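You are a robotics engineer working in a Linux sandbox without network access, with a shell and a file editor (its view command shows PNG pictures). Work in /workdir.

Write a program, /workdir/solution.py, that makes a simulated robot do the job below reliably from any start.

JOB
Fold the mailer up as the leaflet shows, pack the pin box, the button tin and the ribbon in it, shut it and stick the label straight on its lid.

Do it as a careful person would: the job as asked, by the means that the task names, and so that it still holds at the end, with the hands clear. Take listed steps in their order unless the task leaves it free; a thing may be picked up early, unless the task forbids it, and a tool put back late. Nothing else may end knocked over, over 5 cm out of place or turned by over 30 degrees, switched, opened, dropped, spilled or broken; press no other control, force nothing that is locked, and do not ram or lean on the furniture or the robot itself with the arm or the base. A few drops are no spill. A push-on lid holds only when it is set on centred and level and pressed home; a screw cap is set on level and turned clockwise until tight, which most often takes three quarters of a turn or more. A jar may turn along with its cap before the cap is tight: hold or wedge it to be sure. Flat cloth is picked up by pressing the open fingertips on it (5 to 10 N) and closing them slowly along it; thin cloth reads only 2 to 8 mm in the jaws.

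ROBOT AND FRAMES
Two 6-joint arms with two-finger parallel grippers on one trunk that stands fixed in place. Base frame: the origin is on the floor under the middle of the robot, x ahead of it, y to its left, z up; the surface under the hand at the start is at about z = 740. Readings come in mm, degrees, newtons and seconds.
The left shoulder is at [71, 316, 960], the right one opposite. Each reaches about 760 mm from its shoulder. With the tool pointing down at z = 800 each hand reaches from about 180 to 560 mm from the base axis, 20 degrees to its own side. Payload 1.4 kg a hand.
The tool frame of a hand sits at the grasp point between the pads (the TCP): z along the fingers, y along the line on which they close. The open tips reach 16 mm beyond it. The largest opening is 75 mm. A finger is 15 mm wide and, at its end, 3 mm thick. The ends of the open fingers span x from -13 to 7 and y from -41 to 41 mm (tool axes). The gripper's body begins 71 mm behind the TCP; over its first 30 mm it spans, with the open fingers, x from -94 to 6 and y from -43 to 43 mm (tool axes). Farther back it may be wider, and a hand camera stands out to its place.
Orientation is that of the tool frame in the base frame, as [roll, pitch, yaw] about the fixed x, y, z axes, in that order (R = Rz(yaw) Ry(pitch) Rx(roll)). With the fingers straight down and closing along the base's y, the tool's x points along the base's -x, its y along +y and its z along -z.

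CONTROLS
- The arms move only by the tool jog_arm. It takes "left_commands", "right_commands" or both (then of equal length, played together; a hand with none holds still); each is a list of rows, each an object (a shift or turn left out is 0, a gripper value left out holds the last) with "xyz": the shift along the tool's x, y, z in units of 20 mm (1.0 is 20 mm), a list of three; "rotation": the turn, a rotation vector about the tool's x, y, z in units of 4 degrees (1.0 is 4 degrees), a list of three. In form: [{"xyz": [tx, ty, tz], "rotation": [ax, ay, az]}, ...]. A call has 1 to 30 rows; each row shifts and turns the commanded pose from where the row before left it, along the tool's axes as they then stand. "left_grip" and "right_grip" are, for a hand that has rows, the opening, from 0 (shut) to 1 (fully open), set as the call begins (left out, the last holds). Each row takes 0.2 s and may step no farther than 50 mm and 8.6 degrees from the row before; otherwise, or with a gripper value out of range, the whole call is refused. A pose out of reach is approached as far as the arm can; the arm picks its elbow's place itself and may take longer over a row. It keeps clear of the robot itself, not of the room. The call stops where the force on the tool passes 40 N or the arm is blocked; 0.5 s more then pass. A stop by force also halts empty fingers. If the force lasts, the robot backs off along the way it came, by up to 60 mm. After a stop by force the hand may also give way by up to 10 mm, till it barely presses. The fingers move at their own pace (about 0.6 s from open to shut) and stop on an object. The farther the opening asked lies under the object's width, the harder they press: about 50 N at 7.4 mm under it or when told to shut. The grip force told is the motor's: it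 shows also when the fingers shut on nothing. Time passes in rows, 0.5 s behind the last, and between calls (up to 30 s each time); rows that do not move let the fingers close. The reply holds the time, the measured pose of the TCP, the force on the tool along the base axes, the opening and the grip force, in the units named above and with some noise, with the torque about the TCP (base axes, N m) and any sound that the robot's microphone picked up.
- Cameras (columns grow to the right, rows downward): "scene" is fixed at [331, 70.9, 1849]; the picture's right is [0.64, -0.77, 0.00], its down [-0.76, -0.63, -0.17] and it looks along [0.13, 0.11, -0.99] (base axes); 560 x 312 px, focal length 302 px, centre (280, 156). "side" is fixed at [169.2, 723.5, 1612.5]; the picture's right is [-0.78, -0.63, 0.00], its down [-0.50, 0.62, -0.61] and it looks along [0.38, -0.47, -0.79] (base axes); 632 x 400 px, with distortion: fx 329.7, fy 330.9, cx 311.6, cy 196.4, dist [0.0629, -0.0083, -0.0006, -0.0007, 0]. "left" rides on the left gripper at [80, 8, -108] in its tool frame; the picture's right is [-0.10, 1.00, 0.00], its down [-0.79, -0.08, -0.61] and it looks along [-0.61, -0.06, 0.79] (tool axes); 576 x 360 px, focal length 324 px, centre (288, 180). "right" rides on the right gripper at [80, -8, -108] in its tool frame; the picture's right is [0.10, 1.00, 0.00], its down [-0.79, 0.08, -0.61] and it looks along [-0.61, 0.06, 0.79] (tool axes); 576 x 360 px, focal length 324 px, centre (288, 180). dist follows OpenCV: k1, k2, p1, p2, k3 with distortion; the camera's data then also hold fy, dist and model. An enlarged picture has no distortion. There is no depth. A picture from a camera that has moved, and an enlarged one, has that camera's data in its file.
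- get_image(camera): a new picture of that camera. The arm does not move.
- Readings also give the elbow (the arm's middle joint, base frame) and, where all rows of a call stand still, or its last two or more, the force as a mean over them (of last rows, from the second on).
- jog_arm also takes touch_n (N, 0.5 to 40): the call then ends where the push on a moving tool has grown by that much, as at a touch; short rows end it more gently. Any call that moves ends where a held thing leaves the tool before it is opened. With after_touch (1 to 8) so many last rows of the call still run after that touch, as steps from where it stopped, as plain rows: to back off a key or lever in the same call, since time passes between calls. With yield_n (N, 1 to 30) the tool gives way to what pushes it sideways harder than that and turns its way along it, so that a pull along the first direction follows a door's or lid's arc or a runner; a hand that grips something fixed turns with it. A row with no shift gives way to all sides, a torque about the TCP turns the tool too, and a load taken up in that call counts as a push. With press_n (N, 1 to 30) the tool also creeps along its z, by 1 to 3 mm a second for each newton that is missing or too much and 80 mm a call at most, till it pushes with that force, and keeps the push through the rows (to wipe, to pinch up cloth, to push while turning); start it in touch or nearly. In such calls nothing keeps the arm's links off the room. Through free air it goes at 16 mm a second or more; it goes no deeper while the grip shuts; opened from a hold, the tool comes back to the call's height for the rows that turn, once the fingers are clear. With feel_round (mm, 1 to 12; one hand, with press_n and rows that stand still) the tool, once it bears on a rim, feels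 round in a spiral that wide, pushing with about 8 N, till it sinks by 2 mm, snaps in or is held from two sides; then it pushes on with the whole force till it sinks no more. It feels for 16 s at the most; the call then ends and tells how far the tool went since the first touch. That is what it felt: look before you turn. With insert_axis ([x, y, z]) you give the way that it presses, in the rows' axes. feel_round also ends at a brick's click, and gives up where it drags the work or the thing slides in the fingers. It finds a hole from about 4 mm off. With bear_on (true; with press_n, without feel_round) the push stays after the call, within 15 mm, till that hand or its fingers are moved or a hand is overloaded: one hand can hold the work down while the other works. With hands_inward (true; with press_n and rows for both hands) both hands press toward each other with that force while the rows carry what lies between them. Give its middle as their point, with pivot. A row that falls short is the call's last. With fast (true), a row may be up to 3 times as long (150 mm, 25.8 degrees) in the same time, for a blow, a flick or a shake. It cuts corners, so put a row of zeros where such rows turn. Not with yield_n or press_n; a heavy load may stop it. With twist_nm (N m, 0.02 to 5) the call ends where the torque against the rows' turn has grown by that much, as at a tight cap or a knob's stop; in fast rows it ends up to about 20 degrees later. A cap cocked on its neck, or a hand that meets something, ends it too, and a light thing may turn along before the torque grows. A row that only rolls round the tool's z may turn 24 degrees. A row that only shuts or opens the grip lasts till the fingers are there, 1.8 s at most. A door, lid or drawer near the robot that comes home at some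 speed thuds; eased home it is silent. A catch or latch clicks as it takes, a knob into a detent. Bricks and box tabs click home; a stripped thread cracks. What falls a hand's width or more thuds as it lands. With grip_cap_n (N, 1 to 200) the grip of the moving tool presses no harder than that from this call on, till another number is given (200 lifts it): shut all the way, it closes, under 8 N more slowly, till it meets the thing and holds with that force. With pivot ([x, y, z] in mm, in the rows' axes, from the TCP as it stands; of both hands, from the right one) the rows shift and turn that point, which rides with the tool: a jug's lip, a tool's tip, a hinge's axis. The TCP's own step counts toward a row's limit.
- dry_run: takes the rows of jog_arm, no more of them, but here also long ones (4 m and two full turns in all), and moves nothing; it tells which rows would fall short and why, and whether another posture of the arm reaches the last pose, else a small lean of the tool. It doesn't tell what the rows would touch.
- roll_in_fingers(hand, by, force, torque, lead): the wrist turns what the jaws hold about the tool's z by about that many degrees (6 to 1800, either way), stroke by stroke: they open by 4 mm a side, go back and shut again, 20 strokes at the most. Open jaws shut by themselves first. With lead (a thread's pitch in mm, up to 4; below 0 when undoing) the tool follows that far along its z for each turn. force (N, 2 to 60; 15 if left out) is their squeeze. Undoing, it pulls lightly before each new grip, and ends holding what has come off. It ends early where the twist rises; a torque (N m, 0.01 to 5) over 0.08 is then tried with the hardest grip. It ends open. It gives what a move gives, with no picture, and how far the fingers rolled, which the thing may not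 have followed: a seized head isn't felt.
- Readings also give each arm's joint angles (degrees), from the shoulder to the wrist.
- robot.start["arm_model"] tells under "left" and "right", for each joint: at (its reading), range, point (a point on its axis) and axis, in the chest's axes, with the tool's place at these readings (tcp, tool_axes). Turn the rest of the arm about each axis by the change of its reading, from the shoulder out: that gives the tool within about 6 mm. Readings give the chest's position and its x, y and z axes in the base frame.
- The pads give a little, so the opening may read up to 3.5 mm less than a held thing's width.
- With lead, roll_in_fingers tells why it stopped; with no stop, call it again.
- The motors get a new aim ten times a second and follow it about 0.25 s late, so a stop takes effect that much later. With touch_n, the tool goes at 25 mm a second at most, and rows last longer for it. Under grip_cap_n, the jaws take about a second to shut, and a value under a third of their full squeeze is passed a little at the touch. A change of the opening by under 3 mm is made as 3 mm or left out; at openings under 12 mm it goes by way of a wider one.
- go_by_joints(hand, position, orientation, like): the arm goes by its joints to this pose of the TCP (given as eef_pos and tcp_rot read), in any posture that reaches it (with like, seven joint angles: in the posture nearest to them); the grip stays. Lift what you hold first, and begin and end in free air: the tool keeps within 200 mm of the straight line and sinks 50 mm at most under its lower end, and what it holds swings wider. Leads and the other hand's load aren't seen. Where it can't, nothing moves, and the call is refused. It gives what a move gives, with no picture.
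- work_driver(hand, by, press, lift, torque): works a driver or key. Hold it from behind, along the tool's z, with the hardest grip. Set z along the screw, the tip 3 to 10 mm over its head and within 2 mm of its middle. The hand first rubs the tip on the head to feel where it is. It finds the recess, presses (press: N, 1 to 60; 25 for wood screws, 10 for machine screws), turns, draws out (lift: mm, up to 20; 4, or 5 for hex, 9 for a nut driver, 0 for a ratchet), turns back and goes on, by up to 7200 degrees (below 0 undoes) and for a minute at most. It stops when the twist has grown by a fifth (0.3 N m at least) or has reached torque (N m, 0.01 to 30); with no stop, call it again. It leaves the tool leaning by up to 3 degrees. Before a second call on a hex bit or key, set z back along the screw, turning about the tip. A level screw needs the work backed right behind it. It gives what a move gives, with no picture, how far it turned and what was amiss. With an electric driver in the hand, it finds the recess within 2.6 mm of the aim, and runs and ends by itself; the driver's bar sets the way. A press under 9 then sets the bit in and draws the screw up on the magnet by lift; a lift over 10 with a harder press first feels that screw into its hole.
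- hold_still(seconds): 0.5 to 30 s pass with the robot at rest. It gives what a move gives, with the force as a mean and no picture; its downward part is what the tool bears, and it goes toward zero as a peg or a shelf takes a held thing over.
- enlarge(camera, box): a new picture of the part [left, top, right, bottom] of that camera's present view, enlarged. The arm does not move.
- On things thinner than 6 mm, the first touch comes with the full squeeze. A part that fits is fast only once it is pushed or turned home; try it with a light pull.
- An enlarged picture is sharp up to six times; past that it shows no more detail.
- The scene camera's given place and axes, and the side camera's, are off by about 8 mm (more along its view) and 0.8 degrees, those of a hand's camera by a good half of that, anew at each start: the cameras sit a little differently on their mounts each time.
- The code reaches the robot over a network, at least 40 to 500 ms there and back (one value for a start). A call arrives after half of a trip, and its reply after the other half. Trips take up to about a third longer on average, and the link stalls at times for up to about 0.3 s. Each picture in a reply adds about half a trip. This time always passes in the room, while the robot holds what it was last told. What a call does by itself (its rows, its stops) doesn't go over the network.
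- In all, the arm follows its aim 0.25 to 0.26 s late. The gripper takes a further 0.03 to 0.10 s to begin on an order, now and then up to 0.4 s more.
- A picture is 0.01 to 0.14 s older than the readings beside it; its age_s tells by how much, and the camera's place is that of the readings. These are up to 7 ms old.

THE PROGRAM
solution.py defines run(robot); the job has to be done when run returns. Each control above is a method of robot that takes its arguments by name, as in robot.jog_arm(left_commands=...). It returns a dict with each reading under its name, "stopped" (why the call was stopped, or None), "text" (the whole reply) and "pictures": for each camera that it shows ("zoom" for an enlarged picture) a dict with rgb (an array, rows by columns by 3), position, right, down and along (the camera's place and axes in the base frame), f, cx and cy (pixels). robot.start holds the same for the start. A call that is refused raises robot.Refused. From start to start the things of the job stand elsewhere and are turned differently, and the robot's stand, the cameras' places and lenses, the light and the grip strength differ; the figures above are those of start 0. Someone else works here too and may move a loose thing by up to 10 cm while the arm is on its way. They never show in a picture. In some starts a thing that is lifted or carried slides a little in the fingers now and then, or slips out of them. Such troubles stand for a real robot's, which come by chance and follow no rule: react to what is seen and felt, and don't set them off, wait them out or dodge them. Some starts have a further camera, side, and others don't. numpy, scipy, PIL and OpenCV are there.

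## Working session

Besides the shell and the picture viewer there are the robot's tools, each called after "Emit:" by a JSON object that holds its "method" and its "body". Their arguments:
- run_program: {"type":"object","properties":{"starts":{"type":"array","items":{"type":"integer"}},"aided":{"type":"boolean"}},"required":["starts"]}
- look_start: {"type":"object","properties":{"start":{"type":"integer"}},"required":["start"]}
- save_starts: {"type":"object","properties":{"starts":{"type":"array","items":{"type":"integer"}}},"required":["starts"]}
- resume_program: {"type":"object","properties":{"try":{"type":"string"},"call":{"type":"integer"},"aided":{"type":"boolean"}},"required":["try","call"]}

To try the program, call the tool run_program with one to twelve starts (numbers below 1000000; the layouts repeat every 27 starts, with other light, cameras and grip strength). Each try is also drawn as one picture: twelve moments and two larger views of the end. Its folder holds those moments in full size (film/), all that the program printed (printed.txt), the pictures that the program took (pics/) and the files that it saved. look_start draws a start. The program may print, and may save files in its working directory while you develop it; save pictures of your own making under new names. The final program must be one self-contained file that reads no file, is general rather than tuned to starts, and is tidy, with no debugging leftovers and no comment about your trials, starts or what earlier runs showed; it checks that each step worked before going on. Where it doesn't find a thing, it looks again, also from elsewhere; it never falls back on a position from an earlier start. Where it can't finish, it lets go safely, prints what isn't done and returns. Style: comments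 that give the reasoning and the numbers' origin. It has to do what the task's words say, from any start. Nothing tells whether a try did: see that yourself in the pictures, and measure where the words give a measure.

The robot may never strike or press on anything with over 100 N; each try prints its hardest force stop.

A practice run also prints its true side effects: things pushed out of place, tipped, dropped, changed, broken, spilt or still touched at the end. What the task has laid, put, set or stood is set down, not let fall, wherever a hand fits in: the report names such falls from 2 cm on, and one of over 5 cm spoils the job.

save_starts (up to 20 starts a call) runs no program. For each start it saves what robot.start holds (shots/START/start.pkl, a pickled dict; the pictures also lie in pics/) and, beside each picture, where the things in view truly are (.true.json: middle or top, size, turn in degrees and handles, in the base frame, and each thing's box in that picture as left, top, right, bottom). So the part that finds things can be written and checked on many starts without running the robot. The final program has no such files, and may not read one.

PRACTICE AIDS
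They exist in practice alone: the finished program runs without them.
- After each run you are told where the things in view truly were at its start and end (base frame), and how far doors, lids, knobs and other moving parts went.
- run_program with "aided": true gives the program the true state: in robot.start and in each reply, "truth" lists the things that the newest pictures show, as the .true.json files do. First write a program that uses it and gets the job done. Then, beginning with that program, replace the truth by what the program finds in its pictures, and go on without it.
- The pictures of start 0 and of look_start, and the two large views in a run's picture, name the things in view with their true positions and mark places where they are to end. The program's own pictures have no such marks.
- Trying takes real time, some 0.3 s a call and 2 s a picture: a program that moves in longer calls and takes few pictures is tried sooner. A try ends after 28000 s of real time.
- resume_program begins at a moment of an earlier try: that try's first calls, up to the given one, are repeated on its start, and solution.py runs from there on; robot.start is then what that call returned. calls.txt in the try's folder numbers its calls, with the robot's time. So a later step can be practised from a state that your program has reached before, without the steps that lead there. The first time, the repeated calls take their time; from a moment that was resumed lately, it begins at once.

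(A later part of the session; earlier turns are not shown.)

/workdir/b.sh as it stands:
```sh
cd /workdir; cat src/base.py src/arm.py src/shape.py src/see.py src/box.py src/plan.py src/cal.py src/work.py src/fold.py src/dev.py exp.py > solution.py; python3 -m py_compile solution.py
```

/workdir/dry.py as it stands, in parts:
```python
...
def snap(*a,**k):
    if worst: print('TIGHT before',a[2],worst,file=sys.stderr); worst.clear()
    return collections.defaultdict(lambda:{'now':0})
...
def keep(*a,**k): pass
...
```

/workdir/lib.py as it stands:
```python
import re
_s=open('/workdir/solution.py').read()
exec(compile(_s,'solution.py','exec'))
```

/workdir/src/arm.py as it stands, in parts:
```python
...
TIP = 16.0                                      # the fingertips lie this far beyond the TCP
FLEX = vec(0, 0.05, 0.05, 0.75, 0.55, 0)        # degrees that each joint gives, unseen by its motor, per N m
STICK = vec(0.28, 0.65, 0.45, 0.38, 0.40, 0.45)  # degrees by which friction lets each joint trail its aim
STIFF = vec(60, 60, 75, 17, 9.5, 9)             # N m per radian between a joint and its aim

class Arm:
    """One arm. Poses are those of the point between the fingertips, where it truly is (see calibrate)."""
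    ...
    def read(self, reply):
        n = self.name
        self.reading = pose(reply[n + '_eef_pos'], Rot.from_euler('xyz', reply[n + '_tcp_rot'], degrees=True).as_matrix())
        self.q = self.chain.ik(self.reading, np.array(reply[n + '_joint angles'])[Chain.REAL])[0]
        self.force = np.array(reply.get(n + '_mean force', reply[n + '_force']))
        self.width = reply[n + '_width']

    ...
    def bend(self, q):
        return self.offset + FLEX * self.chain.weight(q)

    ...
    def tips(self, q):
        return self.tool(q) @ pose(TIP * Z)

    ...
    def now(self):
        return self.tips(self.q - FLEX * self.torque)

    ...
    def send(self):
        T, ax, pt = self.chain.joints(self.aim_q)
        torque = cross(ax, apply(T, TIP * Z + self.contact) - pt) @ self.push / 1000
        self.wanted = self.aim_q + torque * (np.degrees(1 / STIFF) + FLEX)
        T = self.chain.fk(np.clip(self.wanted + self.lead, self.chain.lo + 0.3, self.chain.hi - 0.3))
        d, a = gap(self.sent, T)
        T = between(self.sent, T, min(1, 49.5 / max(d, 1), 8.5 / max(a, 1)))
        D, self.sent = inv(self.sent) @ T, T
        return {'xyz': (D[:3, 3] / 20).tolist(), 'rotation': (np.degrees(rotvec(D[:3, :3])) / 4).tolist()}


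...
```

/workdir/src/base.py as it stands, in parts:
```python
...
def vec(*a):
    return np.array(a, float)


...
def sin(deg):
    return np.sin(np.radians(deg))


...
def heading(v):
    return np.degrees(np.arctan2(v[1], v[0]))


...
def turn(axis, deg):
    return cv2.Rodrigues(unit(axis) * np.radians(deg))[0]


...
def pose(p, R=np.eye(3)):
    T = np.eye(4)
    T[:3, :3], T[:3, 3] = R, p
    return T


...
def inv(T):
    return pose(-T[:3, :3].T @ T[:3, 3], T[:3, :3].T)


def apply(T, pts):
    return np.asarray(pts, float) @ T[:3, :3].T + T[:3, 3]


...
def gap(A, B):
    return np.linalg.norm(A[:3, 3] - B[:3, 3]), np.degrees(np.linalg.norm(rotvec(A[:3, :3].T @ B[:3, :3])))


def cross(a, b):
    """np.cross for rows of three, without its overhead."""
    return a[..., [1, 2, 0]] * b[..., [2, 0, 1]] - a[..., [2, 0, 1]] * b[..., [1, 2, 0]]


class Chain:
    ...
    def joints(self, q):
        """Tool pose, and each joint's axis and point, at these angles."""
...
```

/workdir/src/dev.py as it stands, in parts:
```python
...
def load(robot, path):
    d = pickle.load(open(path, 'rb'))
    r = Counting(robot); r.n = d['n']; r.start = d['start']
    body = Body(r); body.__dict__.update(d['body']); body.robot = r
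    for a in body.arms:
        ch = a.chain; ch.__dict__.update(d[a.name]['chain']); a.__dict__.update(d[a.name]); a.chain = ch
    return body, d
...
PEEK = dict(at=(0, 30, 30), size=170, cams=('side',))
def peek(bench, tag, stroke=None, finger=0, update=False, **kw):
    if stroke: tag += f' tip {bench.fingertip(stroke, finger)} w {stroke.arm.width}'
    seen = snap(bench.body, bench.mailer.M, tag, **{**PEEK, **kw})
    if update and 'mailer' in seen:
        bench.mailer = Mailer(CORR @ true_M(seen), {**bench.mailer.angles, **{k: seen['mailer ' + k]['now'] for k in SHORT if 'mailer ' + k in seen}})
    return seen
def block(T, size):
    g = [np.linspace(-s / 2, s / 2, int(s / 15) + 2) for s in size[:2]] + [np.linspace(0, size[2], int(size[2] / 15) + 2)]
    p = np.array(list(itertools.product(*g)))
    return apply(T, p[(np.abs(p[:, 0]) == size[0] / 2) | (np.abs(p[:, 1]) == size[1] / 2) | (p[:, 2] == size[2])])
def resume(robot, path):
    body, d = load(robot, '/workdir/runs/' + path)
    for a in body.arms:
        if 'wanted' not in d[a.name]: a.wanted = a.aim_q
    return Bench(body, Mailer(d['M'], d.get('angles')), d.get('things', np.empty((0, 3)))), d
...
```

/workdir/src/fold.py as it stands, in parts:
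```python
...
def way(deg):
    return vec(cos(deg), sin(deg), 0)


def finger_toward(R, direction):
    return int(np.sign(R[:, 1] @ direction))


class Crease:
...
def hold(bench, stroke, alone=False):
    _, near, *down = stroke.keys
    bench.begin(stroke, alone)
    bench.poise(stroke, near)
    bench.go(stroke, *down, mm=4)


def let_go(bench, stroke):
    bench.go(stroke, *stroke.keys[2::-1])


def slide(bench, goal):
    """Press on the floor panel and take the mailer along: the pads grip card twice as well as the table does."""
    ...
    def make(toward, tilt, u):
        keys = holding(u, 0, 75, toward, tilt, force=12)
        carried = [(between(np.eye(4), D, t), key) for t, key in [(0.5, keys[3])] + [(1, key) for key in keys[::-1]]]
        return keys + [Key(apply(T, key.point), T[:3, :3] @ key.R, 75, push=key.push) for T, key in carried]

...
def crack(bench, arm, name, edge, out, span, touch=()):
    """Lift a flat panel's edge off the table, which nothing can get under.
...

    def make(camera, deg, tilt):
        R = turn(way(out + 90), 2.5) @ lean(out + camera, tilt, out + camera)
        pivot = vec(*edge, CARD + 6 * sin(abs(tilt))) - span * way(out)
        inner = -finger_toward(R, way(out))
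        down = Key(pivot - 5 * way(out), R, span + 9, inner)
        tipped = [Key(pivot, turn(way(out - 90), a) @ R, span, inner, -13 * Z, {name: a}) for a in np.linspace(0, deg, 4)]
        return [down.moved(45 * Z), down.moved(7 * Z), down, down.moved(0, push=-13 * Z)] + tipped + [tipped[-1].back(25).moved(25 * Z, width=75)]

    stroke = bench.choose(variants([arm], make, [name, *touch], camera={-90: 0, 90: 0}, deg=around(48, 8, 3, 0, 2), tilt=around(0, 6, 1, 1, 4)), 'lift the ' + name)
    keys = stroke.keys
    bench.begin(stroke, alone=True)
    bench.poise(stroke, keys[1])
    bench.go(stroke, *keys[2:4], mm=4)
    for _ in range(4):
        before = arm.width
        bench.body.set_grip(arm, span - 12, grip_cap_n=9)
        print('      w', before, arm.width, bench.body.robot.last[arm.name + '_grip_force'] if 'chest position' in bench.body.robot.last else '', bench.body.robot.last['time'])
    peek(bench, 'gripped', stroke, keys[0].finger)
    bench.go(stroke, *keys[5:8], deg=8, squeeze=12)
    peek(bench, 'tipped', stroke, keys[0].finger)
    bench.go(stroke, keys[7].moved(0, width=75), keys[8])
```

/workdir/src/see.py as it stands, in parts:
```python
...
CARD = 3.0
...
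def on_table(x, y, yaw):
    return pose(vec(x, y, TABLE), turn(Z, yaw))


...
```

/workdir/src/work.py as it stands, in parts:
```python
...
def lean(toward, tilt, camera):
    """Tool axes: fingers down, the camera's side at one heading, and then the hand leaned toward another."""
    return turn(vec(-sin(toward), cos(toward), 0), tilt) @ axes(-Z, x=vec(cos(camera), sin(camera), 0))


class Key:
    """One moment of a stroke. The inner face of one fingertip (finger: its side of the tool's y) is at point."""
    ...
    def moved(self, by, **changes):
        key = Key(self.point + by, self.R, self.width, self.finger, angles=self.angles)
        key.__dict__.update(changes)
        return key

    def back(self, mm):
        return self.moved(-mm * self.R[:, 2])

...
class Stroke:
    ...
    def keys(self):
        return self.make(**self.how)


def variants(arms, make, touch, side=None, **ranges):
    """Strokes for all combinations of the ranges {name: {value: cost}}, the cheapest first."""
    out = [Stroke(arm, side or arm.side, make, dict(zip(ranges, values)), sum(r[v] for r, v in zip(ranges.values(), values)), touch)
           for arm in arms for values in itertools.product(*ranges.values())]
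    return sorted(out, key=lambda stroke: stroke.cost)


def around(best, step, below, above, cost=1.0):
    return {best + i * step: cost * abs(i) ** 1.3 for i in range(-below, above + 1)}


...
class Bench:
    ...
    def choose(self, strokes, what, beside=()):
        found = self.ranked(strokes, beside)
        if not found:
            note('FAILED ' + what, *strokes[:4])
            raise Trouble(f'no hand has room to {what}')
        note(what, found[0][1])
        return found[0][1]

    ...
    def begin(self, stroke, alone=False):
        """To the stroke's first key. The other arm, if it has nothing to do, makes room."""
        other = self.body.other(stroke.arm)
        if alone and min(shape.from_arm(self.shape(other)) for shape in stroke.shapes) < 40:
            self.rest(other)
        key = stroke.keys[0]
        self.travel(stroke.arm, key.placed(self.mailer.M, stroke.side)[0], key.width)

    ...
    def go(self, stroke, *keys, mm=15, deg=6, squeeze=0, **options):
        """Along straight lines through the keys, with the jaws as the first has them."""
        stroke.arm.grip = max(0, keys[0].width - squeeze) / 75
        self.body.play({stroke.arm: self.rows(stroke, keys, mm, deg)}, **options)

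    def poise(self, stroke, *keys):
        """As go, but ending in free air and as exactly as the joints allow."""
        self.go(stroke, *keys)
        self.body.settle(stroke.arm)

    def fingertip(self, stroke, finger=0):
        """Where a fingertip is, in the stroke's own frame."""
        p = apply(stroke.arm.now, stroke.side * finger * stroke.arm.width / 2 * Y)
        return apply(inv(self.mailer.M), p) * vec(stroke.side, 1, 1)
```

Emit:
{"method": "resume_program", "body": {"try": "008_start2", "call": 61, "aided": true}}

```text
start 2: the program ran to its end; ended at 187 s after 49 calls; force stops 0; side effects: none; picture: runs/031_start2/film.png
truly, at the start (base frame, mm): mailer middle [342.0, -5.0, 741.0], turned -86.0 degrees; pin box middle [394.0, 351.0, 756.0], turned 142.0 degrees; mailer inside top [346.0, -5.0, 743.0], turned -86.0 degrees; button tin middle [448.0, 407.0, 756.0], turned 124.0 degrees; ribbon middle [339.0, 294.0, 756.0], turned 156.0 degrees; label middle [576.0, -270.0, 815.0], turned -113.0 degrees; mailer front wall middle [263.0, -11.0, 741.0], turned to 0.0 degrees (shut 90.0, open 0.0); mailer right front ear middle [273.0, -122.0, 741.0], turned to -0.0 degrees (shut 90.0, open 0.0); mailer right outer wall middle [351.0, -129.0, 741.0], turned to -0.0 degrees (shut 90.0, open 0.0); mailer left front ear middle [256.0, 100.0, 741.0], turned to -0.0 degrees (shut 90.0, open 0.0); mailer back wall middle [422.0, 1.0, 741.0], turned to -0.0 degrees (shut 90.0, open 0.0); mailer right wall top middle [354.0, -162.0, 741.0], turned to -0.0 degrees (shut 90.0, open 0.0); mailer left outer wall middle [333.0, 119.0, 741.0], turned to -0.0 degrees (shut 90.0, open 0.0); mailer right back ear middle [428.0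, -110.0, 741.0], turned to 0.0 degrees (shut 90.0, open 0.0); mailer right inner wall middle [356.0, -195.0, 741.0], turned to -0.0 degrees (shut 90.0, open 0.0); mailer left wall top middle [330.0, 153.0, 741.0], turned to -0.0 degrees (shut 90.0, open 0.0)
truly, at the end (base frame, mm): mailer middle [325.0, -7.0, 742.0], turned -87.0 degrees; pin box middle [394.0, 351.0, 756.0], turned 142.0 degrees; mailer inside top [329.0, -6.0, 743.0], turned -87.0 degrees; button tin middle [448.0, 407.0, 756.0], turned 124.0 degrees; ribbon middle [339.0, 294.0, 756.0], turned 156.0 degrees; label middle [576.0, -270.0, 815.0], turned -113.0 degrees; mailer back wall middle [405.0, -2.0, 742.0], turned to -0.0 degrees (shut 90.0, open 0.0); mailer front wall middle [246.0, -11.0, 742.0], turned to 0.0 degrees (shut 90.0, open 0.0); mailer left outer wall middle [318.0, 117.0, 742.0], turned to 0.0 degrees (shut 90.0, open 0.0); mailer right outer wall middle [332.0, -130.0, 742.0], turned to 0.0 degrees (shut 90.0, open 0.0); mailer left back ear middle [397.0, 109.0, 742.0], turned to 0.0 degrees (shut 90.0, open 0.0); mailer right back ear middle [409.0, -113.0, 742.0], turned to 0.0 degrees (shut 90.0, open 0.0); mailer left front ear middle [241.0, 100.0, 742.0], turned to 0.0 degrees (shut 90.0, open 0.0); mailer lid middle [483.0, 2.0, 741.0], turned to 0.0 degrees (shut 90.0, open 0.0); mailer right front ear middle [254.0, -122.0, 742.0], turned to 0.0 degrees (shut 90.0, open 0.0); mailer left wall top middle [317.0, 151.0, 742.0], turned to -0.0 degrees (shut 90.0, open 0.0)
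truly, parts that move: mailer front wall turns from 90 (shut) to 0 (open) degrees: 0 at the start, 0 to 0 on the way, 0 at the end; mailer right front ear turns from 90 (shut) to 0 (open) degrees: -0 at the start, -0 to -0 on the way, 0 at the end; mailer right outer wall turns from 90 (shut) to 0 (open) degrees: -0 at the start, -0 to -0 on the way, 0 at the end; mailer left front ear turns from 90 (shut) to 0 (open) degrees: -0 at the start, -0 to -0 on the way, 0 at the end; mailer back wall turns from 90 (shut) to 0 (open) degrees: -0 at the start, -0 to -0 on the way, -0 at the end; mailer right wall top turns from 90 (shut) to 0 (open) degrees: -0 at the start, -0 to -0 on the way, -0 at the end; mailer left outer wall turns from 90 (shut) to 0 (open) degrees: -0 at the start, -0 to -0 on the way, 0 at the end; mailer right back ear turns from 90 (shut) to 0 (open) degrees: 0 at the start, 0 to 0 on the way, 0 at the end
  * x left {'u': 0, 'v': 0, 'width': 75, 'toward': -90, 'tilt': 0, 'force': 12} {}
     left now [-2.7 -4.6  4.7] aim [-0.1 -0.1  3. ] F [-3.9 -2.5 17.3] w 74.9 q [43. 52. 82. 48. 90. 47.]
     left now [-2.8 -3.4  4.3] aim [-0.1 -0.1  3. ] F [0.9 1.1 4. ] w 74.9 q [43. 51. 82. 48. 90. 47.]
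[71] 0:  | M -0.0 -0.0 -0.1 
     left now [-0.3  4.2  4.1] aim [-0.1  9.9  3. ] F [-4.2 -5.3  1.4] w 74.9 q [42. 53. 79. 49. 90. 46.]
[73] 10:  | M 0.6 0.8 0.0 
     left now [ 1.4 15.3  4.3] aim [-0.1 19.9  3. ] F [-5.3 -6.5  0.9] w 74.9 q [41. 54. 76. 50. 90. 45.]
[75] 20:  | M 0.5 2.1 -0.0 
     left now [ 0.8 34.4  4.2] aim [-0.1 39.9  3. ] F [-4.5 -5.   0.4] w 74.9 q [40. 57. 71. 53. 90. 44.]
[77] 40:  | M 0.2 4.5 -0.3 
     left now [ 2.9 20.6  5. ] aim [-0.1 19.9  3. ] F [4.  4.4 1.9] w 74.9 q [41. 54. 76. 49. 90. 45.]
[79] 20:  | M -0.2 1.9 -0.1 
     left now [3.1 0.4 5. ] aim [-0.1 -0.1  3. ] F [3.2 4.2 2.1] w 74.9 q [43. 51. 81. 47. 90. 47.]
[81] 0:  | M -0.2 -1.9 0.2 
     left now [  3.1 -17.5   5.4] aim [ -0.1 -20.1   3. ] F [2.8 4.9 1.7] w 74.9 q [45. 49. 86. 44. 90. 49.]
[83] -20:  | M -0.6 -6.7 0.7 
  * x right {'u': 0, 'v': 0, 'width': 75, 'toward': -90, 'tilt': 0, 'force': 12} {}
     right now [1.  1.3 2.7] aim [ 0.  -0.1  3. ] F [ 0.  -1.2 15.7] w 74.9 q [41. 51. 84. 46. 87. 38.]
     right now [1.  1.4 2.2] aim [ 0.  -0.1  3. ] F [ 0.8 -2.8  2.6] w 74.9 q [41. 51. 84. 46. 87. 38.]
[96] 0:  | M -0.6 -6.5 0.7 
     right now [2.4 6.8 3.2] aim [0.  9.9 3. ] F [ 1.6 -4.5  1.7] w 74.9 q [40. 52. 81. 48. 87. 38.]
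[98] 10:  | M -0.3 -5.0 0.5 
     right now [ 1.6 17.1  2.5] aim [ 0.  19.9  3. ] F [ 3.2 -7.9  2.5] w 74.9 q [40. 54. 78. 50. 86. 37.]
[100] 20:  | M -0.4 -3.7 0.3 
     right now [ 1.3 37.7  3.3] aim [ 0.  39.9  3. ] F [ 4.1 -7.3  0.6] w 74.9 q [38. 58. 70. 53. 86. 36.]
[102] 40:  | M -0.5 -3.0 0.1 
     right now [-2.2 24.1  3.6] aim [ 0.  19.9  3. ] F [-3.4  5.6 -0.5] w 74.9 q [40. 54. 76. 49. 87. 37.]
[104] 20:  | M -0.4 -7.0 -0.1 
     right now [-1.2  6.1  3.5] aim [ 0.  -0.1  3. ] F [-2.6  4.3  0.8] w 74.9 q [41. 51. 83. 45. 87. 38.]
[106] 0:  | M 0.1 -11.1 -0.6 
     right now [ -1.3 -13.8   3.8] aim [  0.  -20.1   3. ] F [-4.4  5.9 -1.1] w 74.9 q [43. 48. 89. 43. 87. 40.]
[108] -20:  | M 0.3 -16.9 -1.1
```

```bash
cd /workdir && python3 - <<'E'
p='src/work.py'; s=open(p).read()
s=s.replace("self.width, self.finger, angles=self.angles)","self.width, self.finger, self.push, self.angles)").replace("return self.moved(-mm * self.R[:, 2])","return self.moved(-mm * self.R[:, 2], push=0 * Z)")
open(p,'w').write(s)
p='src/fold.py'; s=open(p).read()
s=s[:s.index("    def make(camera, deg, tilt):")]+'''    def make(camera, deg, tilt):
        R = turn(way(out + 90), 3) @ lean(out + camera, tilt, out + camera)
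        pivot = vec(*edge, CARD + 6 * sin(abs(tilt))) - span * way(out)
        inner = -finger_toward(R, way(out))
        down = Key(pivot - 7 * way(out), R, span + 11, inner)
        tipped = [Key(pivot - 2 * way(out), turn(way(out - 90), a) @ R, span, inner, -13 * Z, {name: a}) for a in np.linspace(0, deg, 4)]
        return [down.moved(45 * Z), down.moved(5 * Z), down.moved(0, push=-3 * Z)] + tipped + [tipped[-1].back(25).moved(25 * Z, width=75)]

    stroke = bench.choose(variants([arm], make, [name, *touch], camera={-90: 0, 90: 0}, deg=around(48, 8, 3, 0, 2), tilt=around(0, 6, 1, 1, 4)), 'lift the ' + name)
    _, near, down, *tipped, away = stroke.keys
    bench.begin(stroke, alone=True)
    bench.poise(stroke, near)
    bench.go(stroke, down, mm=2)
    peek(bench, 'down', stroke, -down.finger)
    bench.go(stroke, *[tipped[0].moved(0, push=down.push)] * 2, grip_cap_n=12)
    peek(bench, 'closed', stroke, -down.finger)
    bench.go(stroke, tipped[0])
    bench.go(stroke, tipped[0], *tipped, deg=8, squeeze=12, grip_cap_n=9)
    peek(bench, 'tipped', stroke, down.finger)
    bench.go(stroke, tipped[-1].moved(0, width=75, push=0 * Z), away, grip_cap_n=200)
'''
open(p,'w').write(s)
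E
cat > exp.py <<'E'
def run(robot):
    bench, d = resume(robot, '008_start2/cal.pkl'); L, R = bench.body.arms
    bench.things = block(on_table(576, -270, -113) @ pose(43 * Y), (120, 118, 75))
    slide(bench, on_table(355, -10, -90))
    peek(bench, 'slid', update=True); print(bench.mailer.M[:2, 3], heading(bench.mailer.M[:, 0]))
    keep(bench, 'a')
    PEEK.update(at=(110, 70, 20), size=70, cams=('side', 'right'))
    crack(bench, R, 'back wall', (103, 107), 90, 63, ['right back ear', 'right lid wing'])
    peek(bench, 'cracked', update=True)
    keep(bench, 'b')
    PEEK.update(at=(110, -70, 20), size=70)
    crack(bench, R, 'right front ear', (134.6, -80), 0, 48)
    peek(bench, 'cracked', update=True)
    PEEK.update(at=(180, 0, 20), size=70)
    crack(bench, R, 'right inner wall', (220.2, -25), 0, 62)
    peek(bench, 'cracked', update=True)
    keep(bench, 'c')
E
sh b.sh; python3 dry.py 2>&1 | tail -1
```

```text
dry ok 0.6 s
```

Emit:
{"method": "resume_program", "body": {"try": "008_start2", "call": 61, "aided": true}}

```text
start 2: the program ran to its end; ended at 238 s after 76 calls; force stops 0; side effects: none; picture: runs/032_start2/film.png
truly, at the start (base frame, mm): mailer middle [342.0, -5.0, 741.0], turned -86.0 degrees; pin box middle [394.0, 351.0, 756.0], turned 142.0 degrees; mailer inside top [346.0, -5.0, 743.0], turned -86.0 degrees; button tin middle [448.0, 407.0, 756.0], turned 124.0 degrees; ribbon middle [339.0, 294.0, 756.0], turned 156.0 degrees; label middle [576.0, -270.0, 815.0], turned -113.0 degrees; mailer front wall middle [263.0, -11.0, 741.0], turned to 0.0 degrees (shut 90.0, open 0.0); mailer right front ear middle [273.0, -122.0, 741.0], turned to -0.0 degrees (shut 90.0, open 0.0); mailer right outer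 wall middle [351.0, -129.0, 741.0], turned to -0.0 degrees (shut 90.0, open 0.0); mailer left front ear middle [256.0, 100.0, 741.0], turned to -0.0 degrees (shut 90.0, open 0.0); mailer back wall middle [422.0, 1.0, 741.0], turned to -0.0 degrees (shut 90.0, open 0.0); mailer right wall top middle [354.0, -162.0, 741.0], turned to -0.0 degrees (shut 90.0, open 0.0); mailer left outer wall middle [333.0, 119.0, 741.0], turned to -0.0 degrees (shut 90.0, open 0.0); mailer right back ear middle [428.0, -110.0, 741.0], turned to 0.0 degrees (shut 90.0, open 0.0); mailer right inner wall middle [356.0, -195.0, 741.0], turned to -0.0 degrees (shut 90.0, open 0.0); mailer left wall top middle [330.0, 153.0, 741.0], turned to -0.0 degrees (shut 90.0, open 0.0)
truly, at the end (base frame, mm): mailer middle [343.0, -1.0, 742.0], turned -87.0 degrees; pin box middle [394.0, 351.0, 756.0], turned 142.0 degrees; mailer inside top [347.0, -1.0, 743.0], turned -87.0 degrees; button tin middle [448.0, 407.0, 756.0], turned 124.0 degrees; ribbon middle [339.0, 294.0, 756.0], turned 156.0 degrees; label middle [576.0, -270.0, 815.0], turned -113.0 degrees; mailer right wall top middle [352.0, -159.0, 742.0], turned to -0.4 degrees (shut 90.0, open 0.0); mailer right inner wall middle [354.0, -191.0, 747.0], turned to 11.2 degrees (shut 90.0, open 0.0); mailer right outer wall middle [350.0, -125.0, 742.0], turned to -0.0 degrees (shut 90.0, open 0.0); mailer right front ear middle [272.0, -117.0, 744.0], turned to 7.8 degrees (shut 90.0, open 0.0); mailer right back ear middle [427.0, -107.0, 742.0], turned to 0.4 degrees (shut 90.0, open 0.0); mailer front wall middle [264.0, -6.0, 742.0], turned to 0.0 degrees (shut 90.0, open 0.0); mailer back wall middle [422.0, 4.0, 742.0], turned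 to -0.1 degrees (shut 90.0, open 0.0); mailer right lid wing middle [506.0, -96.0, 742.0], turned to -0.0 degrees (shut 90.0, open 0.0); mailer lid middle [500.0, 8.0, 742.0], turned to 0.2 degrees (shut 90.0, open 0.0); mailer left front ear middle [258.0, 105.0, 742.0], turned to 0.1 degrees (shut 90.0, open 0.0)
truly, parts that move: mailer front wall turns from 90 (shut) to 0 (open) degrees: 0 at the start, 0 to 0 on the way, 0 at the end; mailer right front ear turns from 90 (shut) to 0 (open) degrees: -0 at the start, -0 to 7.8 on the way, 7.8 at the end; mailer right outer wall turns from 90 (shut) to 0 (open) degrees: -0 at the start, -0 to -0 on the way, -0 at the end; mailer left front ear turns from 90 (shut) to 0 (open) degrees: -0 at the start, -0 to 0.1 on the way, 0.1 at the end; mailer back wall turns from 90 (shut) to 0 (open) degrees: -0 at the start, -0.1 to -0 on the way, -0.1 at the end; mailer right wall top turns from 90 (shut) to 0 (open) degrees: -0 at the start, -0.4 to 0.2 on the way, -0.4 at the end; mailer left outer wall turns from 90 (shut) to 0 (open) degrees: -0 at the start, -0 to -0 on the way, 0 at the end; mailer right back ear turns from 90 (shut) to 0 (open) degrees: 0 at the start, 0 to 0.4 on the way, 0.4 at the end
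  * slide the mailer left {'toward': -90, 'tilt': 0, 'u': 0} {}
[73] slid:  | M 2.2 -1.1 4.9 
[343.8  -8.1] -85.59857000359199
SAVED a call 74
  * lift the back wall right {'camera': 90, 'deg': 48, 'tilt': 0} {'card': 12, 'reach': 9}
[84] down tip [104.4 111.6  -0.5] w 74.9:  | M 0.1 -0.1 0.0 
[87] closed tip [104.2 107.7  -0.2] w 63.0:  | M -0.0 0.7 0.2 
[91] tipped tip [102.3  51.4   9.2] w 52.8:  | M -0.1 0.2 0.2 
[94] cracked:  | M -0.1 0.1 0.1 
SAVED b call 96
  * lift the right front ear right {'camera': -90, 'deg': 40, 'tilt': -6} {'trunk': 10, 'table': 14, 'reach': 12}
[104] down tip [138.7 -75.9   0.7] w 58.4:  | M -0.1 0.1 0.0 
[107] closed tip [134.6 -77.5   1. ] w 50.2:  | M -0.9 0.7 -0.5 
[111] tipped tip [ 92.7 -80.4   6.5] w 35.6: rfe=4 | M -1.1 0.7 -0.5 
[114] cracked: rfe=8 | M -2.2 0.6 -0.9 
  * lift the right inner wall right {'camera': -90, 'deg': 48, 'tilt': 0} {'table': 13}
[125] down tip [226.8 -24.9   0.2] w 74.6: rfe=8 | M -0.0 -0.1 0.0 
[128] closed tip [221.2 -25.6   0.3] w 63.7: rfe=8 | M 0.3 -0.6 0.2 
[132] tipped tip [162.  -28.8   6.2] w 51.8: rfe=8 RI=11 | M -1.8 0.3 -0.1 
[135] cracked: rfe=8 RI=11 | M -1.7 0.2 -0.2 
SAVED c call 137
```

```bash
cd /workdir && cat > exp.py <<'E'
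def run(robot):
    bench, d = resume(robot, '008_start2/cal.pkl'); L, R = bench.body.arms; log = []
    for n, (u, toward, tilt, cam) in enumerate(((100, -90, 0, -90), (100, -45, 45, -45), (100, 20, 40, -90), (150, 180, 35, -90))):
        def make():
            down = Key((u, 20, 6), lean(toward, tilt, cam), 0)
            return [down.moved(40 * Z), down.moved(8 * Z), down, down.moved(0, push=-6 * Z)]
        stroke = bench.choose(variants([R], make, ()), 'x')
        hold(bench, stroke, True)
        k = stroke.keys[3]
        for f in ((0, 0, -6), (0, 0, -12), (0, 0, -20), (7, 0, -20), (0, 7, -20), (-7, 0, -20), (0, -7, -20), (0, 0, -20), (0, 0, -12), (0, 0, -6)):
            bench.go(stroke, k.moved(0, push=vec(*f)), k.moved(0, push=vec(*f)), k.moved(0, push=vec(*f)))
            rep = dict(bench.body.robot.last)
            seen = snap(bench.body, bench.mailer.M, f'{f} F {bench.mailer.M[:3, :3].T @ R.force} raw {apply(inv(bench.mailer.M), R.tips(R.q)[:3, 3])} now {bench.fingertip(stroke)} turn {gap(R.now, R.aim)[1]:.1f}') if f[0] or f[1] or f[2] != -12 else 0
            log.append((n, f, R.q.copy(), R.wanted.copy(), R.aim_q.copy(), R.lead.copy(), R.force.copy(), rep.get('right_moment')))
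        let_go(bench, stroke)
    pickle.dump(log, open('log.pkl', 'wb'))
E
sh b.sh; python3 dry.py 2>&1 | tail -5
```

```text
  * x right {} {}
  * x right {} {}
  * x right {} {}
  * x right {} {}
dry ok 0.6 s
```

Emit:
{"method": "resume_program", "body": {"try": "008_start2", "call": 61, "aided": true}}

```text
start 2: the program ran to its end; ended at 258 s after 108 calls; force stops 0; side effects: none; picture: runs/033_start2/film.png
truly, at the start (base frame, mm): mailer middle [342.0, -5.0, 741.0], turned -86.0 degrees; pin box middle [394.0, 351.0, 756.0], turned 142.0 degrees; mailer inside top [346.0, -5.0, 743.0], turned -86.0 degrees; button tin middle [448.0, 407.0, 756.0], turned 124.0 degrees; ribbon middle [339.0, 294.0, 756.0], turned 156.0 degrees; label middle [576.0, -270.0, 815.0], turned -113.0 degrees; mailer front wall middle [263.0, -11.0, 741.0], turned to 0.0 degrees (shut 90.0, open 0.0); mailer right front ear middle [273.0, -122.0, 741.0], turned to -0.0 degrees (shut 90.0, open 0.0); mailer right outer wall middle [351.0, -129.0, 741.0], turned to -0.0 degrees (shut 90.0, open 0.0); mailer left front ear middle [256.0, 100.0, 741.0], turned to -0.0 degrees (shut 90.0, open 0.0); mailer back wall middle [422.0, 1.0, 741.0], turned to -0.0 degrees (shut 90.0, open 0.0); mailer right wall top middle [354.0, -162.0, 741.0], turned to -0.0 degrees (shut 90.0, open 0.0); mailer left outer wall middle [333.0, 119.0, 741.0], turned to -0.0 degrees (shut 90.0, open 0.0); mailer right back ear middle [428.0, -110.0, 741.0], turned to 0.0 degrees (shut 90.0, open 0.0); mailer right inner wall middle [356.0, -195.0, 741.0], turned to -0.0 degrees (shut 90.0, open 0.0); mailer left wall top middle [330.0, 153.0, 741.0], turned to -0.0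 degrees (shut 90.0, open 0.0)
truly, at the end (base frame, mm): mailer middle [334.0, 0.0, 742.0], turned -89.0 degrees; pin box middle [394.0, 351.0, 756.0], turned 142.0 degrees; mailer inside top [338.0, 0.0, 743.0], turned -89.0 degrees; button tin middle [448.0, 407.0, 756.0], turned 124.0 degrees; ribbon middle [339.0, 294.0, 756.0], turned 156.0 degrees; label middle [576.0, -270.0, 815.0], turned -113.0 degrees; mailer right wall top middle [337.0, -158.0, 742.0], turned to 0.7 degrees (shut 90.0, open 0.0); mailer right outer wall middle [336.0, -124.0, 742.0], turned to -0.0 degrees (shut 90.0, open 0.0); mailer right back ear middle [414.0, -110.0, 742.0], turned to 0.0 degrees (shut 90.0, open 0.0); mailer right inner wall middle [337.0, -191.0, 742.0], turned to 0.0 degrees (shut 90.0, open 0.0); mailer right front ear middle [258.0, -113.0, 742.0], turned to 0.0 degrees (shut 90.0, open 0.0); mailer right lid wing middle [493.0, -101.0, 742.0], turned to 0.0 degrees (shut 90.0, open 0.0); mailer back wall middle [414.0, 1.0, 742.0], turned to 0.0 degrees (shut 90.0, open 0.0); mailer front wall middle [255.0, -1.0, 742.0], turned to 0.0 degrees (shut 90.0, open 0.0); mailer lid middle [491.0, 3.0, 742.0], turned to -0.0 degrees (shut 90.0, open 0.0); mailer tuck flap middle [566.0, 4.0, 742.0], turned to 0.0 degrees (shut 90.0, open 0.0)
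truly, parts that move: mailer front wall turns from 90 (shut) to 0 (open) degrees: 0 at the start, 0 to 0 on the way, 0 at the end; mailer right front ear turns from 90 (shut) to 0 (open) degrees: -0 at the start, -0 to -0 on the way, 0 at the end; mailer right outer wall turns from 90 (shut) to 0 (open) degrees: -0 at the start, -0.1 to -0 on the way, -0 at the end; mailer left front ear turns from 90 (shut) to 0 (open) degrees: -0 at the start, -0 to -0 on the way, -0 at the end; mailer back wall turns from 90 (shut) to 0 (open) degrees: -0 at the start, -0 to -0 on the way, 0 at the end; mailer right wall top turns from 90 (shut) to 0 (open) degrees: -0 at the start, -0 to 0.7 on the way, 0.7 at the end; mailer left outer wall turns from 90 (shut) to 0 (open) degrees: -0 at the start, -0 to -0 on the way, -0 at the end; mailer right back ear turns from 90 (shut) to 0 (open) degrees: 0 at the start, 0 to 0 on the way, 0 at the end
11.6] turn 14.4:  | M -1.0 1.5 0.3 
[106] (0, 7, -20) F [ 1.1 -0.6 14. ] raw [129.   51.9   3.2] now [125.2  62.4  12.4] turn 12.9:  | M -1.0 1.5 0.3 
[108] (-7, 0, -20) F [ 2.6  1.2 14.2] raw [85.4 24.2  1.3] now [80.5 36.9 11.8] turn 6.4:  | M -8.0 -6.5 -3.3 
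[110] (0, -7, -20) F [ 0.1  1.8 25.8] raw [89.7  7.2 -4. ] now [81.  26.1 12. ] turn 6.8:  | M -8.1 -6.5 -3.4 
[112] (0, 0, -20) F [-2.  -1.6 18.8] raw [93.1 20.9  0.7] now [86.  34.6 13.3] turn 6.4:  | M -8.1 -6.5 -3.4 
[115] (0, 0, -6) F [-0.7 -0.8  5.8] raw [94.5 26.4  5.5] now [91.5 32.8 10.9] turn 4.7:  | M -8.0 -6.5 -3.3 
  * x right {} {}
[125] (0, 0, -6) F [ 0.2 -3.5  9.3] raw [101.4  18.6   2.4] now [100.6  17.4   4.4] turn 1.0:  | M -8.3 -6.6 -3.5 
[128] (0, 0, -20) F [-1.5 -0.4 23.7] raw [103.9  19.   -0.7] now [101.   15.8   6.2] turn 1.8:  | M -8.3 -6.6 -3.5 
[130] (7, 0, -20) F [-7.6  0.6 24.5] raw [106.   19.6  -1.7] now [101.6  17.    6.2] turn 2.0:  | M -8.3 -6.6 -3.5 
[132] (0, 7, -20) F [-0.6 -2.5 21.2] raw [104.2  20.8   0.1] now [102.   12.4   8.3] turn 3.3:  | M -8.2 -6.5 -3.6 
[134] (-7, 0, -20) F [ 7.1  2.1 22.7] raw [100.7  17.6   0.1] now [99.2 13.5  6.3] turn 2.5:  | M -8.3 -6.6 -3.5 
[136] (0, -7, -20) F [-0.2  6.7 25.6] raw [103.1  14.3  -1.9] now [99.4 15.7  4.1] turn 1.8:  | M -8.3 -6.7 -3.5 
[138] (0, 0, -20) F [-0.3  3.6 23.1] raw [102.5  18.   -0.6] now [99.6 14.4  6.5] turn 2.5:  | M -8.3 -6.7 -3.5 
[141] (0, 0, -6) F [1.1 4.5 7.8] raw [101.1  18.4   2.3] now [100.3  16.9   4.6] turn 1.8:  | M -8.3 -6.7 -3.5 
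  * x right {} {}
[152] (0, 0, -6) F [ 0.6 -1.6  6.8] raw [147.7  21.    2.2] now [148.8  20.2   3.9] turn 0.2:  | M -8.3 -6.7 -3.5 
[155] (0, 0, -20) F [-0.1  0.3 21.8] raw [146.   21.1  -1. ] now [150.5  17.1   5.8] turn 1.3: RT=1 | M -8.3 -6.7 -3.5 
[157] (7, 0, -20) F [-9.1  2.7 21.9] raw [154.   20.7  -0.9] now [155.9  18.2   4.3] turn 1.8: RT=1 | M -5.8 -7.6 -3.2 
[159] (0, 7, -20) F [ 1.1 -7.9 19.5] raw [149.9  23.   -0.9] now [156.4  13.6   7.7] turn 3.1: RT=1 | M -5.8 -7.6 -3.2 
[161] (-7, 0, -20) F [ 3.7  6.2 21. ] raw [145.9  19.9  -1.2] now [153.6  14.3   7.6] turn 2.8: RT=1 | M -5.8 -7.6 -3.2 
[163] (0, -7, -20) F [-4.  12.  22.7] raw [149.6  17.3  -1.7] now [152.8  18.4   3.9] turn 1.9: RT=1 | M -5.8 -7.8 -3.2 
[165] (0, 0, -20) F [-0.1  0.  21.7] raw [149.6  21.   -1.2] now [154.3  17.    5.8] turn 2.1: RT=1 | M -5.8 -7.8 -3.2 
[168] (0, 0, -6) F [-0.8 -0.3  7.7] raw [151.   21.3   1.8] now [152.4  20.2   3.7] turn 1.0: RT=1 | M -5.8 -7.8 -3.2
```

```bash
cd /workdir && head -14 runs/033_start2/printed.txt | cut -c1-150; cat > t_flex.py <<'E'
from lib import *
d=pickle.load(open('runs/008_start2/cal.pkl','rb')); R=Arm('right',d['start']); R.offset=d['right']['offset']
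log=pickle.load(open('runs/033_start2/log.pkl','rb'))
np.set_printoptions(precision=2)
A=[];b=[]
for n,f,q,w,aq,lead,F,Mo in log:
    T,ax,pt=R.chain.joints(q)
    tau=-(cross(ax,T[:3,3]-pt)@F/1000+ax@np.array(Mo))
    A.append(w+lead-q); b.append(tau)
    if n<2 and f[0]==0 and f[1]==0: print(n,f,'dq',(w+lead-q),'tau',tau)
A,b=np.array(A),np.array(b)
print('stiff',[(np.degrees(np.polyfit(A[:,j],b[:,j],1)[0]).round(1),np.corrcoef(A[:,j],b[:,j])[0,1].round(2)) for j in range(6)])
E
python3 t_flex.py
```

```text
  * x right {} {}
[72] (0, 0, -6) F [ 0.7 -0.7  7.2] raw [101.1  18.2   1.6] now [100.9  18.2   2.3] turn 0.3:  | M 0.0 -0.1 0.1 
[75] (0, 0, -20) F [ 0.6 -1.  25.3] raw [101.8  17.9  -0.4] now [101.2  16.8   2.6] turn 0.9:  | M 0.0 -0.1 0.1 
[77] (7, 0, -20) F [-7.8  1.6 24.8] raw [107.2  17.1  -1.2] now [103.6  17.8   1.8] turn 1.0:  | M 0.1 -0.1 0.0 
[79] (0, 7, -20) F [-2.1 -1.6 21.9] raw [103.5  20.8   0.5] now [105.3  12.3   4. ] turn 2.5:  | M 0.1 -0.1 0.0 
[81] (-7, 0, -20) F [ 7.6 -0.4 23. ] raw [98.6 16.9  0.4] now [101.4  13.3   3.4] turn 1.8:  | M 0.1 -0.1 0.0 
[83] (0, -7, -20) F [-0.3  7.5 27.2] raw [103.7  11.8  -1.9] now [101.3  17.1   0.6] turn 1.2:  | M 0.1 -0.1 0.0 
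[85] (0, 0, -20) F [-0.3  0.  24.8] raw [102.1  18.   -0.3] now [101.8  16.7   2.7] turn 1.3:  | M 0.1 -0.1 0.0 
[88] (0, 0, -6) F [-0.3  1.5  9.4] raw [101.8  18.8   1.6] now [101.9  18.2   2.5] turn 1.2:  | M 0.1 -0.1 0.0 
  * x right {} {}
[99] (0, 0, -6) F [-0.   0.   8.2] raw [99.7 24.9  5.8] now [97.3 29.9  9.9] turn 3.0:  | M -1.0 1.5 0.3 
[102] (0, 0, -20) F [ 0.8 -0.3 20.4] raw [103.9  26.    0.5] now [97.5 39.8 12.8] turn 6.4:  | M -1.0 1.5 0.3 
[104] (7, 0, -20) F [-0.8  0.8 20.6] raw [143.6  43.5  -2.9] now [137.4  60.5  11.6] turn 14.4:  | M -1.0 1.5 0.3 
[106] (0, 7, -20) F [ 1.1 -0.6 14. ] raw [129.   51.9   3.2] now [125.2  62.4  12.4] turn 12.9:  | M -1.0 1.5 0.3 
0 (0, 0, -6) dq [ 0.14  2.31  0.74 -0.78  1.28  0.23] tau [ 0.08  2.28  0.77 -0.53  0.15  0.04]
0 (0, 0, -12) dq [ 0.19  4.2   1.66 -1.91  2.38  0.11] tau [-0.17  4.69  1.58 -1.1   0.39  0.08]
0 (0, 0, -20) dq [ 0.1   6.63  2.94 -3.52  3.74  0.02] tau [-0.01  8.49  3.57 -1.32  0.58  0.02]
0 (0, 0, -20) dq [ 0.01  6.41  3.34 -3.96  3.43 -0.06] tau [-0.2   8.55  3.95 -1.06  0.57  0.06]
0 (0, 0, -12) dq [ 0.06  3.77  2.4  -2.74  1.97  0.09] tau [-0.18  5.07  1.9  -1.01  0.29  0.07]
0 (0, 0, -6) dq [ 0.11  1.76  1.71 -1.81  0.91  0.11] tau [ 0.14  3.56  2.1  -0.02  0.15 -0.02]
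1 (0, 0, -6) dq [0.39 1.75 1.27 5.75 1.45 0.33] tau [0.01 2.84 1.85 1.17 0.23 0.02]
1 (0, 0, -12) dq [0.49 3.6  2.05 9.45 2.54 0.31] tau [0.06 4.53 3.09 1.92 0.35 0.03]
1 (0, 0, -20) dq [ 0.3   5.14  3.07 16.4   3.33  0.3 ] tau [0.23 6.91 4.19 2.83 0.49 0.04]
1 (0, 0, -20) dq [-0.54  4.77  3.08 17.02  5.17 -0.66] tau [-0.92  6.43  3.84  2.67  1.11 -0.1 ]
1 (0, 0, -12) dq [-0.6   2.33  2.07 12.13  3.36 -0.62] tau [-0.55  3.64  2.78  1.75  0.57 -0.03]
1 (0, 0, -6) dq [-0.05  0.75  1.05  8.34  1.76 -0.28] tau [-0.36  1.99  1.14  0.82  0.37 -0.05]
stiff [(np.float64(70.5), np.float64(0.94)), (np.float64(74.2), np.float64(0.96)), (np.float64(79.3), np.float64(0.9)), (np.float64(10.1), np.float64(0.96)), (np.float64(10.2), np.float64(1.0)), (np.float64(9.4), np.float64(0.98))]
```

```bash
cd /workdir && cat >> t_flex.py <<'E'
K=vec(80,80,80,10,10,10)
rows=[];rhs=[]
for n in (0,2,3):
    L=[l for l in log if l[0]==n]
    if n==3: L=L[5:]
    P=[];J=[]
    for _,f,q,w,aq,lead,F,Mo in L:
        T,ax,pt=R.chain.joints(q+R.bend(q)); p=apply(T,16*Z)
        P.append(p); J.append((cross(ax,p-pt)*np.radians(K*np.radians(w+lead-q))[:,None]).T)
    P=np.array(P);J=np.array(J)
    rows.append((J-J.mean(0)).reshape(-1,6)); rhs.append((P-P.mean(0)).ravel())
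A=np.vstack(rows);b=np.concatenate(rhs)
G=np.array([[1,1,1,0,0,0],[0,0,0,1,1,1]]).T
for B,g in ((A,np.eye(6)),(A@G,G)):
    x=np.linalg.lstsq(B,b,rcond=None)[0]; print(np.round(1000*g@x),np.std(b),np.std(b-B@x))
E
python3 t_flex.py | tail -2
```

```text
[ 131.   33.   96.  360.  444. -254.] 1.6706305339778742 0.4828224879920819
[ 60.  60.  60. 454. 454. 454.] 1.6706305339778742 0.6129071701944965
```

```bash
cd /workdir && python3 - <<'E'
p='src/arm.py'; s=open(p).read()
s=s.replace("FLEX = vec(0, 0.05, 0.05, 0.75, 0.55, 0)        # degrees that each joint gives, unseen by its motor, per N m","""FLEX = vec(0, 0.05, 0.05, 0.75, 0.55, 0)        # degrees that each joint sags, unseen by its motor, per N m of weight
GIVE = vec(0.06, 0.06, 0.06, 0.42, 0.42, 0.42)  # the same per N m of push, from pressing a fingertip on the table""")
s=s.replace("vec(60, 60, 75, 17, 9.5, 9) ","vec(80, 80, 80, 10, 10, 10) ").replace("self.q - FLEX * self.torque","self.q - GIVE * self.torque").replace("np.degrees(1 / STIFF) + FLEX","np.degrees(1 / STIFF) + GIVE")
open(p,'w').write(s)
E
cp runs/032_start2/solution.py /tmp/s.py; sed -n '/^def run/,$p' /tmp/s.py > exp.py; sed -i "s/, cams=('side', 'right')//" exp.py
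sh b.sh; python3 dry.py 2>&1 | tail -1
```

```text
dry ok 0.6 s
```

Emit:
{"method": "resume_program", "body": {"try": "008_start2", "call": 61, "aided": true}}

```text
start 2: the program ran to its end; ended at 228 s after 61 calls; force stops 0; side effects: none; picture: runs/034_start2/film.png
truly, at the start (base frame, mm): mailer middle [342.0, -5.0, 741.0], turned -86.0 degrees; pin box middle [394.0, 351.0, 756.0], turned 142.0 degrees; mailer inside top [346.0, -5.0, 743.0], turned -86.0 degrees; button tin middle [448.0, 407.0, 756.0], turned 124.0 degrees; ribbon middle [339.0, 294.0, 756.0], turned 156.0 degrees; label middle [576.0, -270.0, 815.0], turned -113.0 degrees; mailer front wall middle [263.0, -11.0, 741.0], turned to 0.0 degrees (shut 90.0, open 0.0); mailer right front ear middle [273.0, -122.0, 741.0], turned to -0.0 degrees (shut 90.0, open 0.0); mailer right outer wall middle [351.0, -129.0, 741.0], turned to -0.0 degrees (shut 90.0, open 0.0); mailer left front ear middle [256.0, 100.0, 741.0], turned to -0.0 degrees (shut 90.0, open 0.0); mailer back wall middle [422.0, 1.0, 741.0], turned to -0.0 degrees (shut 90.0, open 0.0); mailer right wall top middle [354.0, -162.0, 741.0], turned to -0.0 degrees (shut 90.0, open 0.0); mailer left outer wall middle [333.0, 119.0, 741.0], turned to -0.0 degrees (shut 90.0, open 0.0); mailer right back ear middle [428.0, -110.0, 741.0], turned to 0.0 degrees (shut 90.0, open 0.0); mailer right inner wall middle [356.0, -195.0, 741.0], turned to -0.0 degrees (shut 90.0, open 0.0); mailer left wall top middle [330.0, 153.0, 741.0], turned to -0.0 degrees (shut 90.0, open 0.0)
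truly, at the end (base frame, mm): mailer middle [342.0, 0.0, 742.0], turned -87.0 degrees; pin box middle [394.0, 351.0, 756.0], turned 142.0 degrees; mailer inside top [346.0, 0.0, 743.0], turned -87.0 degrees; button tin middle [448.0, 407.0, 756.0], turned 124.0 degrees; ribbon middle [339.0, 294.0, 756.0], turned 156.0 degrees; label middle [576.0, -270.0, 815.0], turned -113.0 degrees; mailer right inner wall middle [353.0, -189.0, 752.0], turned to 21.2 degrees (shut 90.0, open 0.0); mailer right wall top middle [351.0, -158.0, 742.0], turned to -0.4 degrees (shut 90.0, open 0.0); mailer right outer wall middle [349.0, -124.0, 742.0], turned to -0.0 degrees (shut 90.0, open 0.0); mailer right front ear middle [271.0, -116.0, 743.0], turned to 5.0 degrees (shut 90.0, open 0.0); mailer right back ear middle [426.0, -106.0, 742.0], turned to 0.7 degrees (shut 90.0, open 0.0); mailer front wall middle [263.0, -5.0, 742.0], turned to 0.0 degrees (shut 90.0, open 0.0); mailer back wall middle [421.0, 5.0, 742.0], turned to -0.1 degrees (shut 90.0, open 0.0); mailer right lid wing middle [505.0, -94.0, 742.0], turned to -0.0 degrees (shut 90.0, open 0.0); mailer lid middle [499.0, 10.0, 742.0], turned to 0.3 degrees (shut 90.0, open 0.0); mailer left front ear middle [257.0, 106.0, 742.0], turned to 0.0 degrees (shut 90.0, open 0.0)
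truly, parts that move: mailer front wall turns from 90 (shut) to 0 (open) degrees: 0 at the start, 0 to 0.2 on the way, 0 at the end; mailer right front ear turns from 90 (shut) to 0 (open) degrees: -0 at the start, -0 to 5 on the way, 5 at the end; mailer right outer wall turns from 90 (shut) to 0 (open) degrees: -0 at the start, -0 to -0 on the way, -0 at the end; mailer left front ear turns from 90 (shut) to 0 (open) degrees: -0 at the start, -0 to -0 on the way, 0 at the end; mailer back wall turns from 90 (shut) to 0 (open) degrees: -0 at the start, -0.1 to -0 on the way, -0.1 at the end; mailer right wall top turns from 90 (shut) to 0 (open) degrees: -0 at the start, -0.4 to 0.1 on the way, -0.4 at the end; mailer left outer wall turns from 90 (shut) to 0 (open) degrees: -0 at the start, -0 to -0 on the way, -0 at the end; mailer right back ear turns from 90 (shut) to 0 (open) degrees: 0 at the start, 0 to 0.7 on the way, 0.7 at the end
  * slide the mailer left {'toward': -90, 'tilt': 0, 'u': 0} {}
[73] slid:  | M 1.1 -3.3 5.4 
[343.8  -8. ] -85.59507302507106
SAVED a call 74
  * lift the back wall right {'camera': 90, 'deg': 48, 'tilt': 0} {'reach': 9, 'card': 12}
[79] down tip [104.3 109.1  -0.4] w 74.9:  | M 0.1 -0.1 -0.0 
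[81] closed tip [104.  107.5   0.1] w 63.0:  | M -0.1 0.0 0.1 
[84] tipped tip [106.1  47.2   4.6] w 51.5: LID=1 rbe=1 | M 0.0 -1.1 -0.0 
[86] cracked: LID=1 rbe=1 | M -0.3 -1.1 -0.4 
SAVED b call 87
  * lift the right front ear right {'camera': -90, 'deg': 40, 'tilt': -6} {'reach': 12, 'trunk': 8, 'table': 14}
[97] down tip [140.6 -80.7   0.8] w 58.7: rbe=1 | M 0.1 -0.1 0.1 
[99] closed tip [135.4 -80.6   1.2] w 50.2: rbe=1 | M 0.3 -0.2 0.1 
[102] tipped tip [ 91.1 -80.5   4.2] w 35.6: rfe=2 rbe=1 | M -0.8 0.9 -0.0 
[104] cracked: rfe=5 rbe=1 | M -1.6 0.5 -0.4 
  * lift the right inner wall right {'camera': -90, 'deg': 48, 'tilt': 0} {'table': 13}
[114] down tip [225.8 -22.7   0.4] w 74.6: rfe=5 rbe=1 | M 0.1 -0.1 -0.0 
[116] closed tip [221.2 -23.3   0.2] w 63.4: rfe=5 rbe=1 | M 0.5 -0.3 0.1 
[119] tipped tip [160.  -23.8   6.3] w 53.1: rfe=5 rbe=1 RI=48 | M -3.1 0.7 -0.1 
[121] cracked: rfe=5 rbe=1 RI=21 | M -3.2 0.5 -0.0 
SAVED c call 122
```

```bash
cd /workdir && cat > exp.py <<'E'
def run(robot):
    bench, d = resume(robot, '008_start2/cal.pkl'); L, R = bench.body.arms; M = bench.mailer.M
    for name, p, Rm, w in (('closed vert', (40, 20, 3), lean(0, 0, -90), 0), ('closed 25', (40, 20, 4), lean(0, 25, -90), 0), ('pad edge', (40, 20, 5), lean(0, 30, -90), 60), ('cam low', (40, 20, 6), lean(-45, 25, -45), 0), ('table', (180, 90, 0), lean(0, 0, -90), 0)):
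        def make():
            down = Key(p, Rm, w, finger_toward(Rm, X) if w else 0)
            return [down.moved(40 * Z), down.moved(8 * Z), down, down.moved(0, push=-6 * Z)]
        stroke = bench.choose(variants([R], make, ()), name)
        hold(bench, stroke, True)
        k = stroke.keys[3]
        for f in (8, 22):
            for du in (70, -50):
                bench.go(stroke, k.moved(0, push=-f * Z), k.moved(du * X, push=-f * Z), mm=8)
                snap(bench.body, M, f'{f} {du} F {M[:3, :3].T @ R.force} now {bench.fingertip(stroke, k.finger)}')
        bench.go(stroke, k.moved(-20 * X), k); let_go(bench, stroke)
E
sh b.sh; python3 dry.py 2>&1 | tail -6
```

```text
  * closed vert right {} {}
  * closed 25 right {} {}
  * pad edge right {} {}
  * cam low right {} {}
  * table right {} {}
dry ok 0.8 s
```

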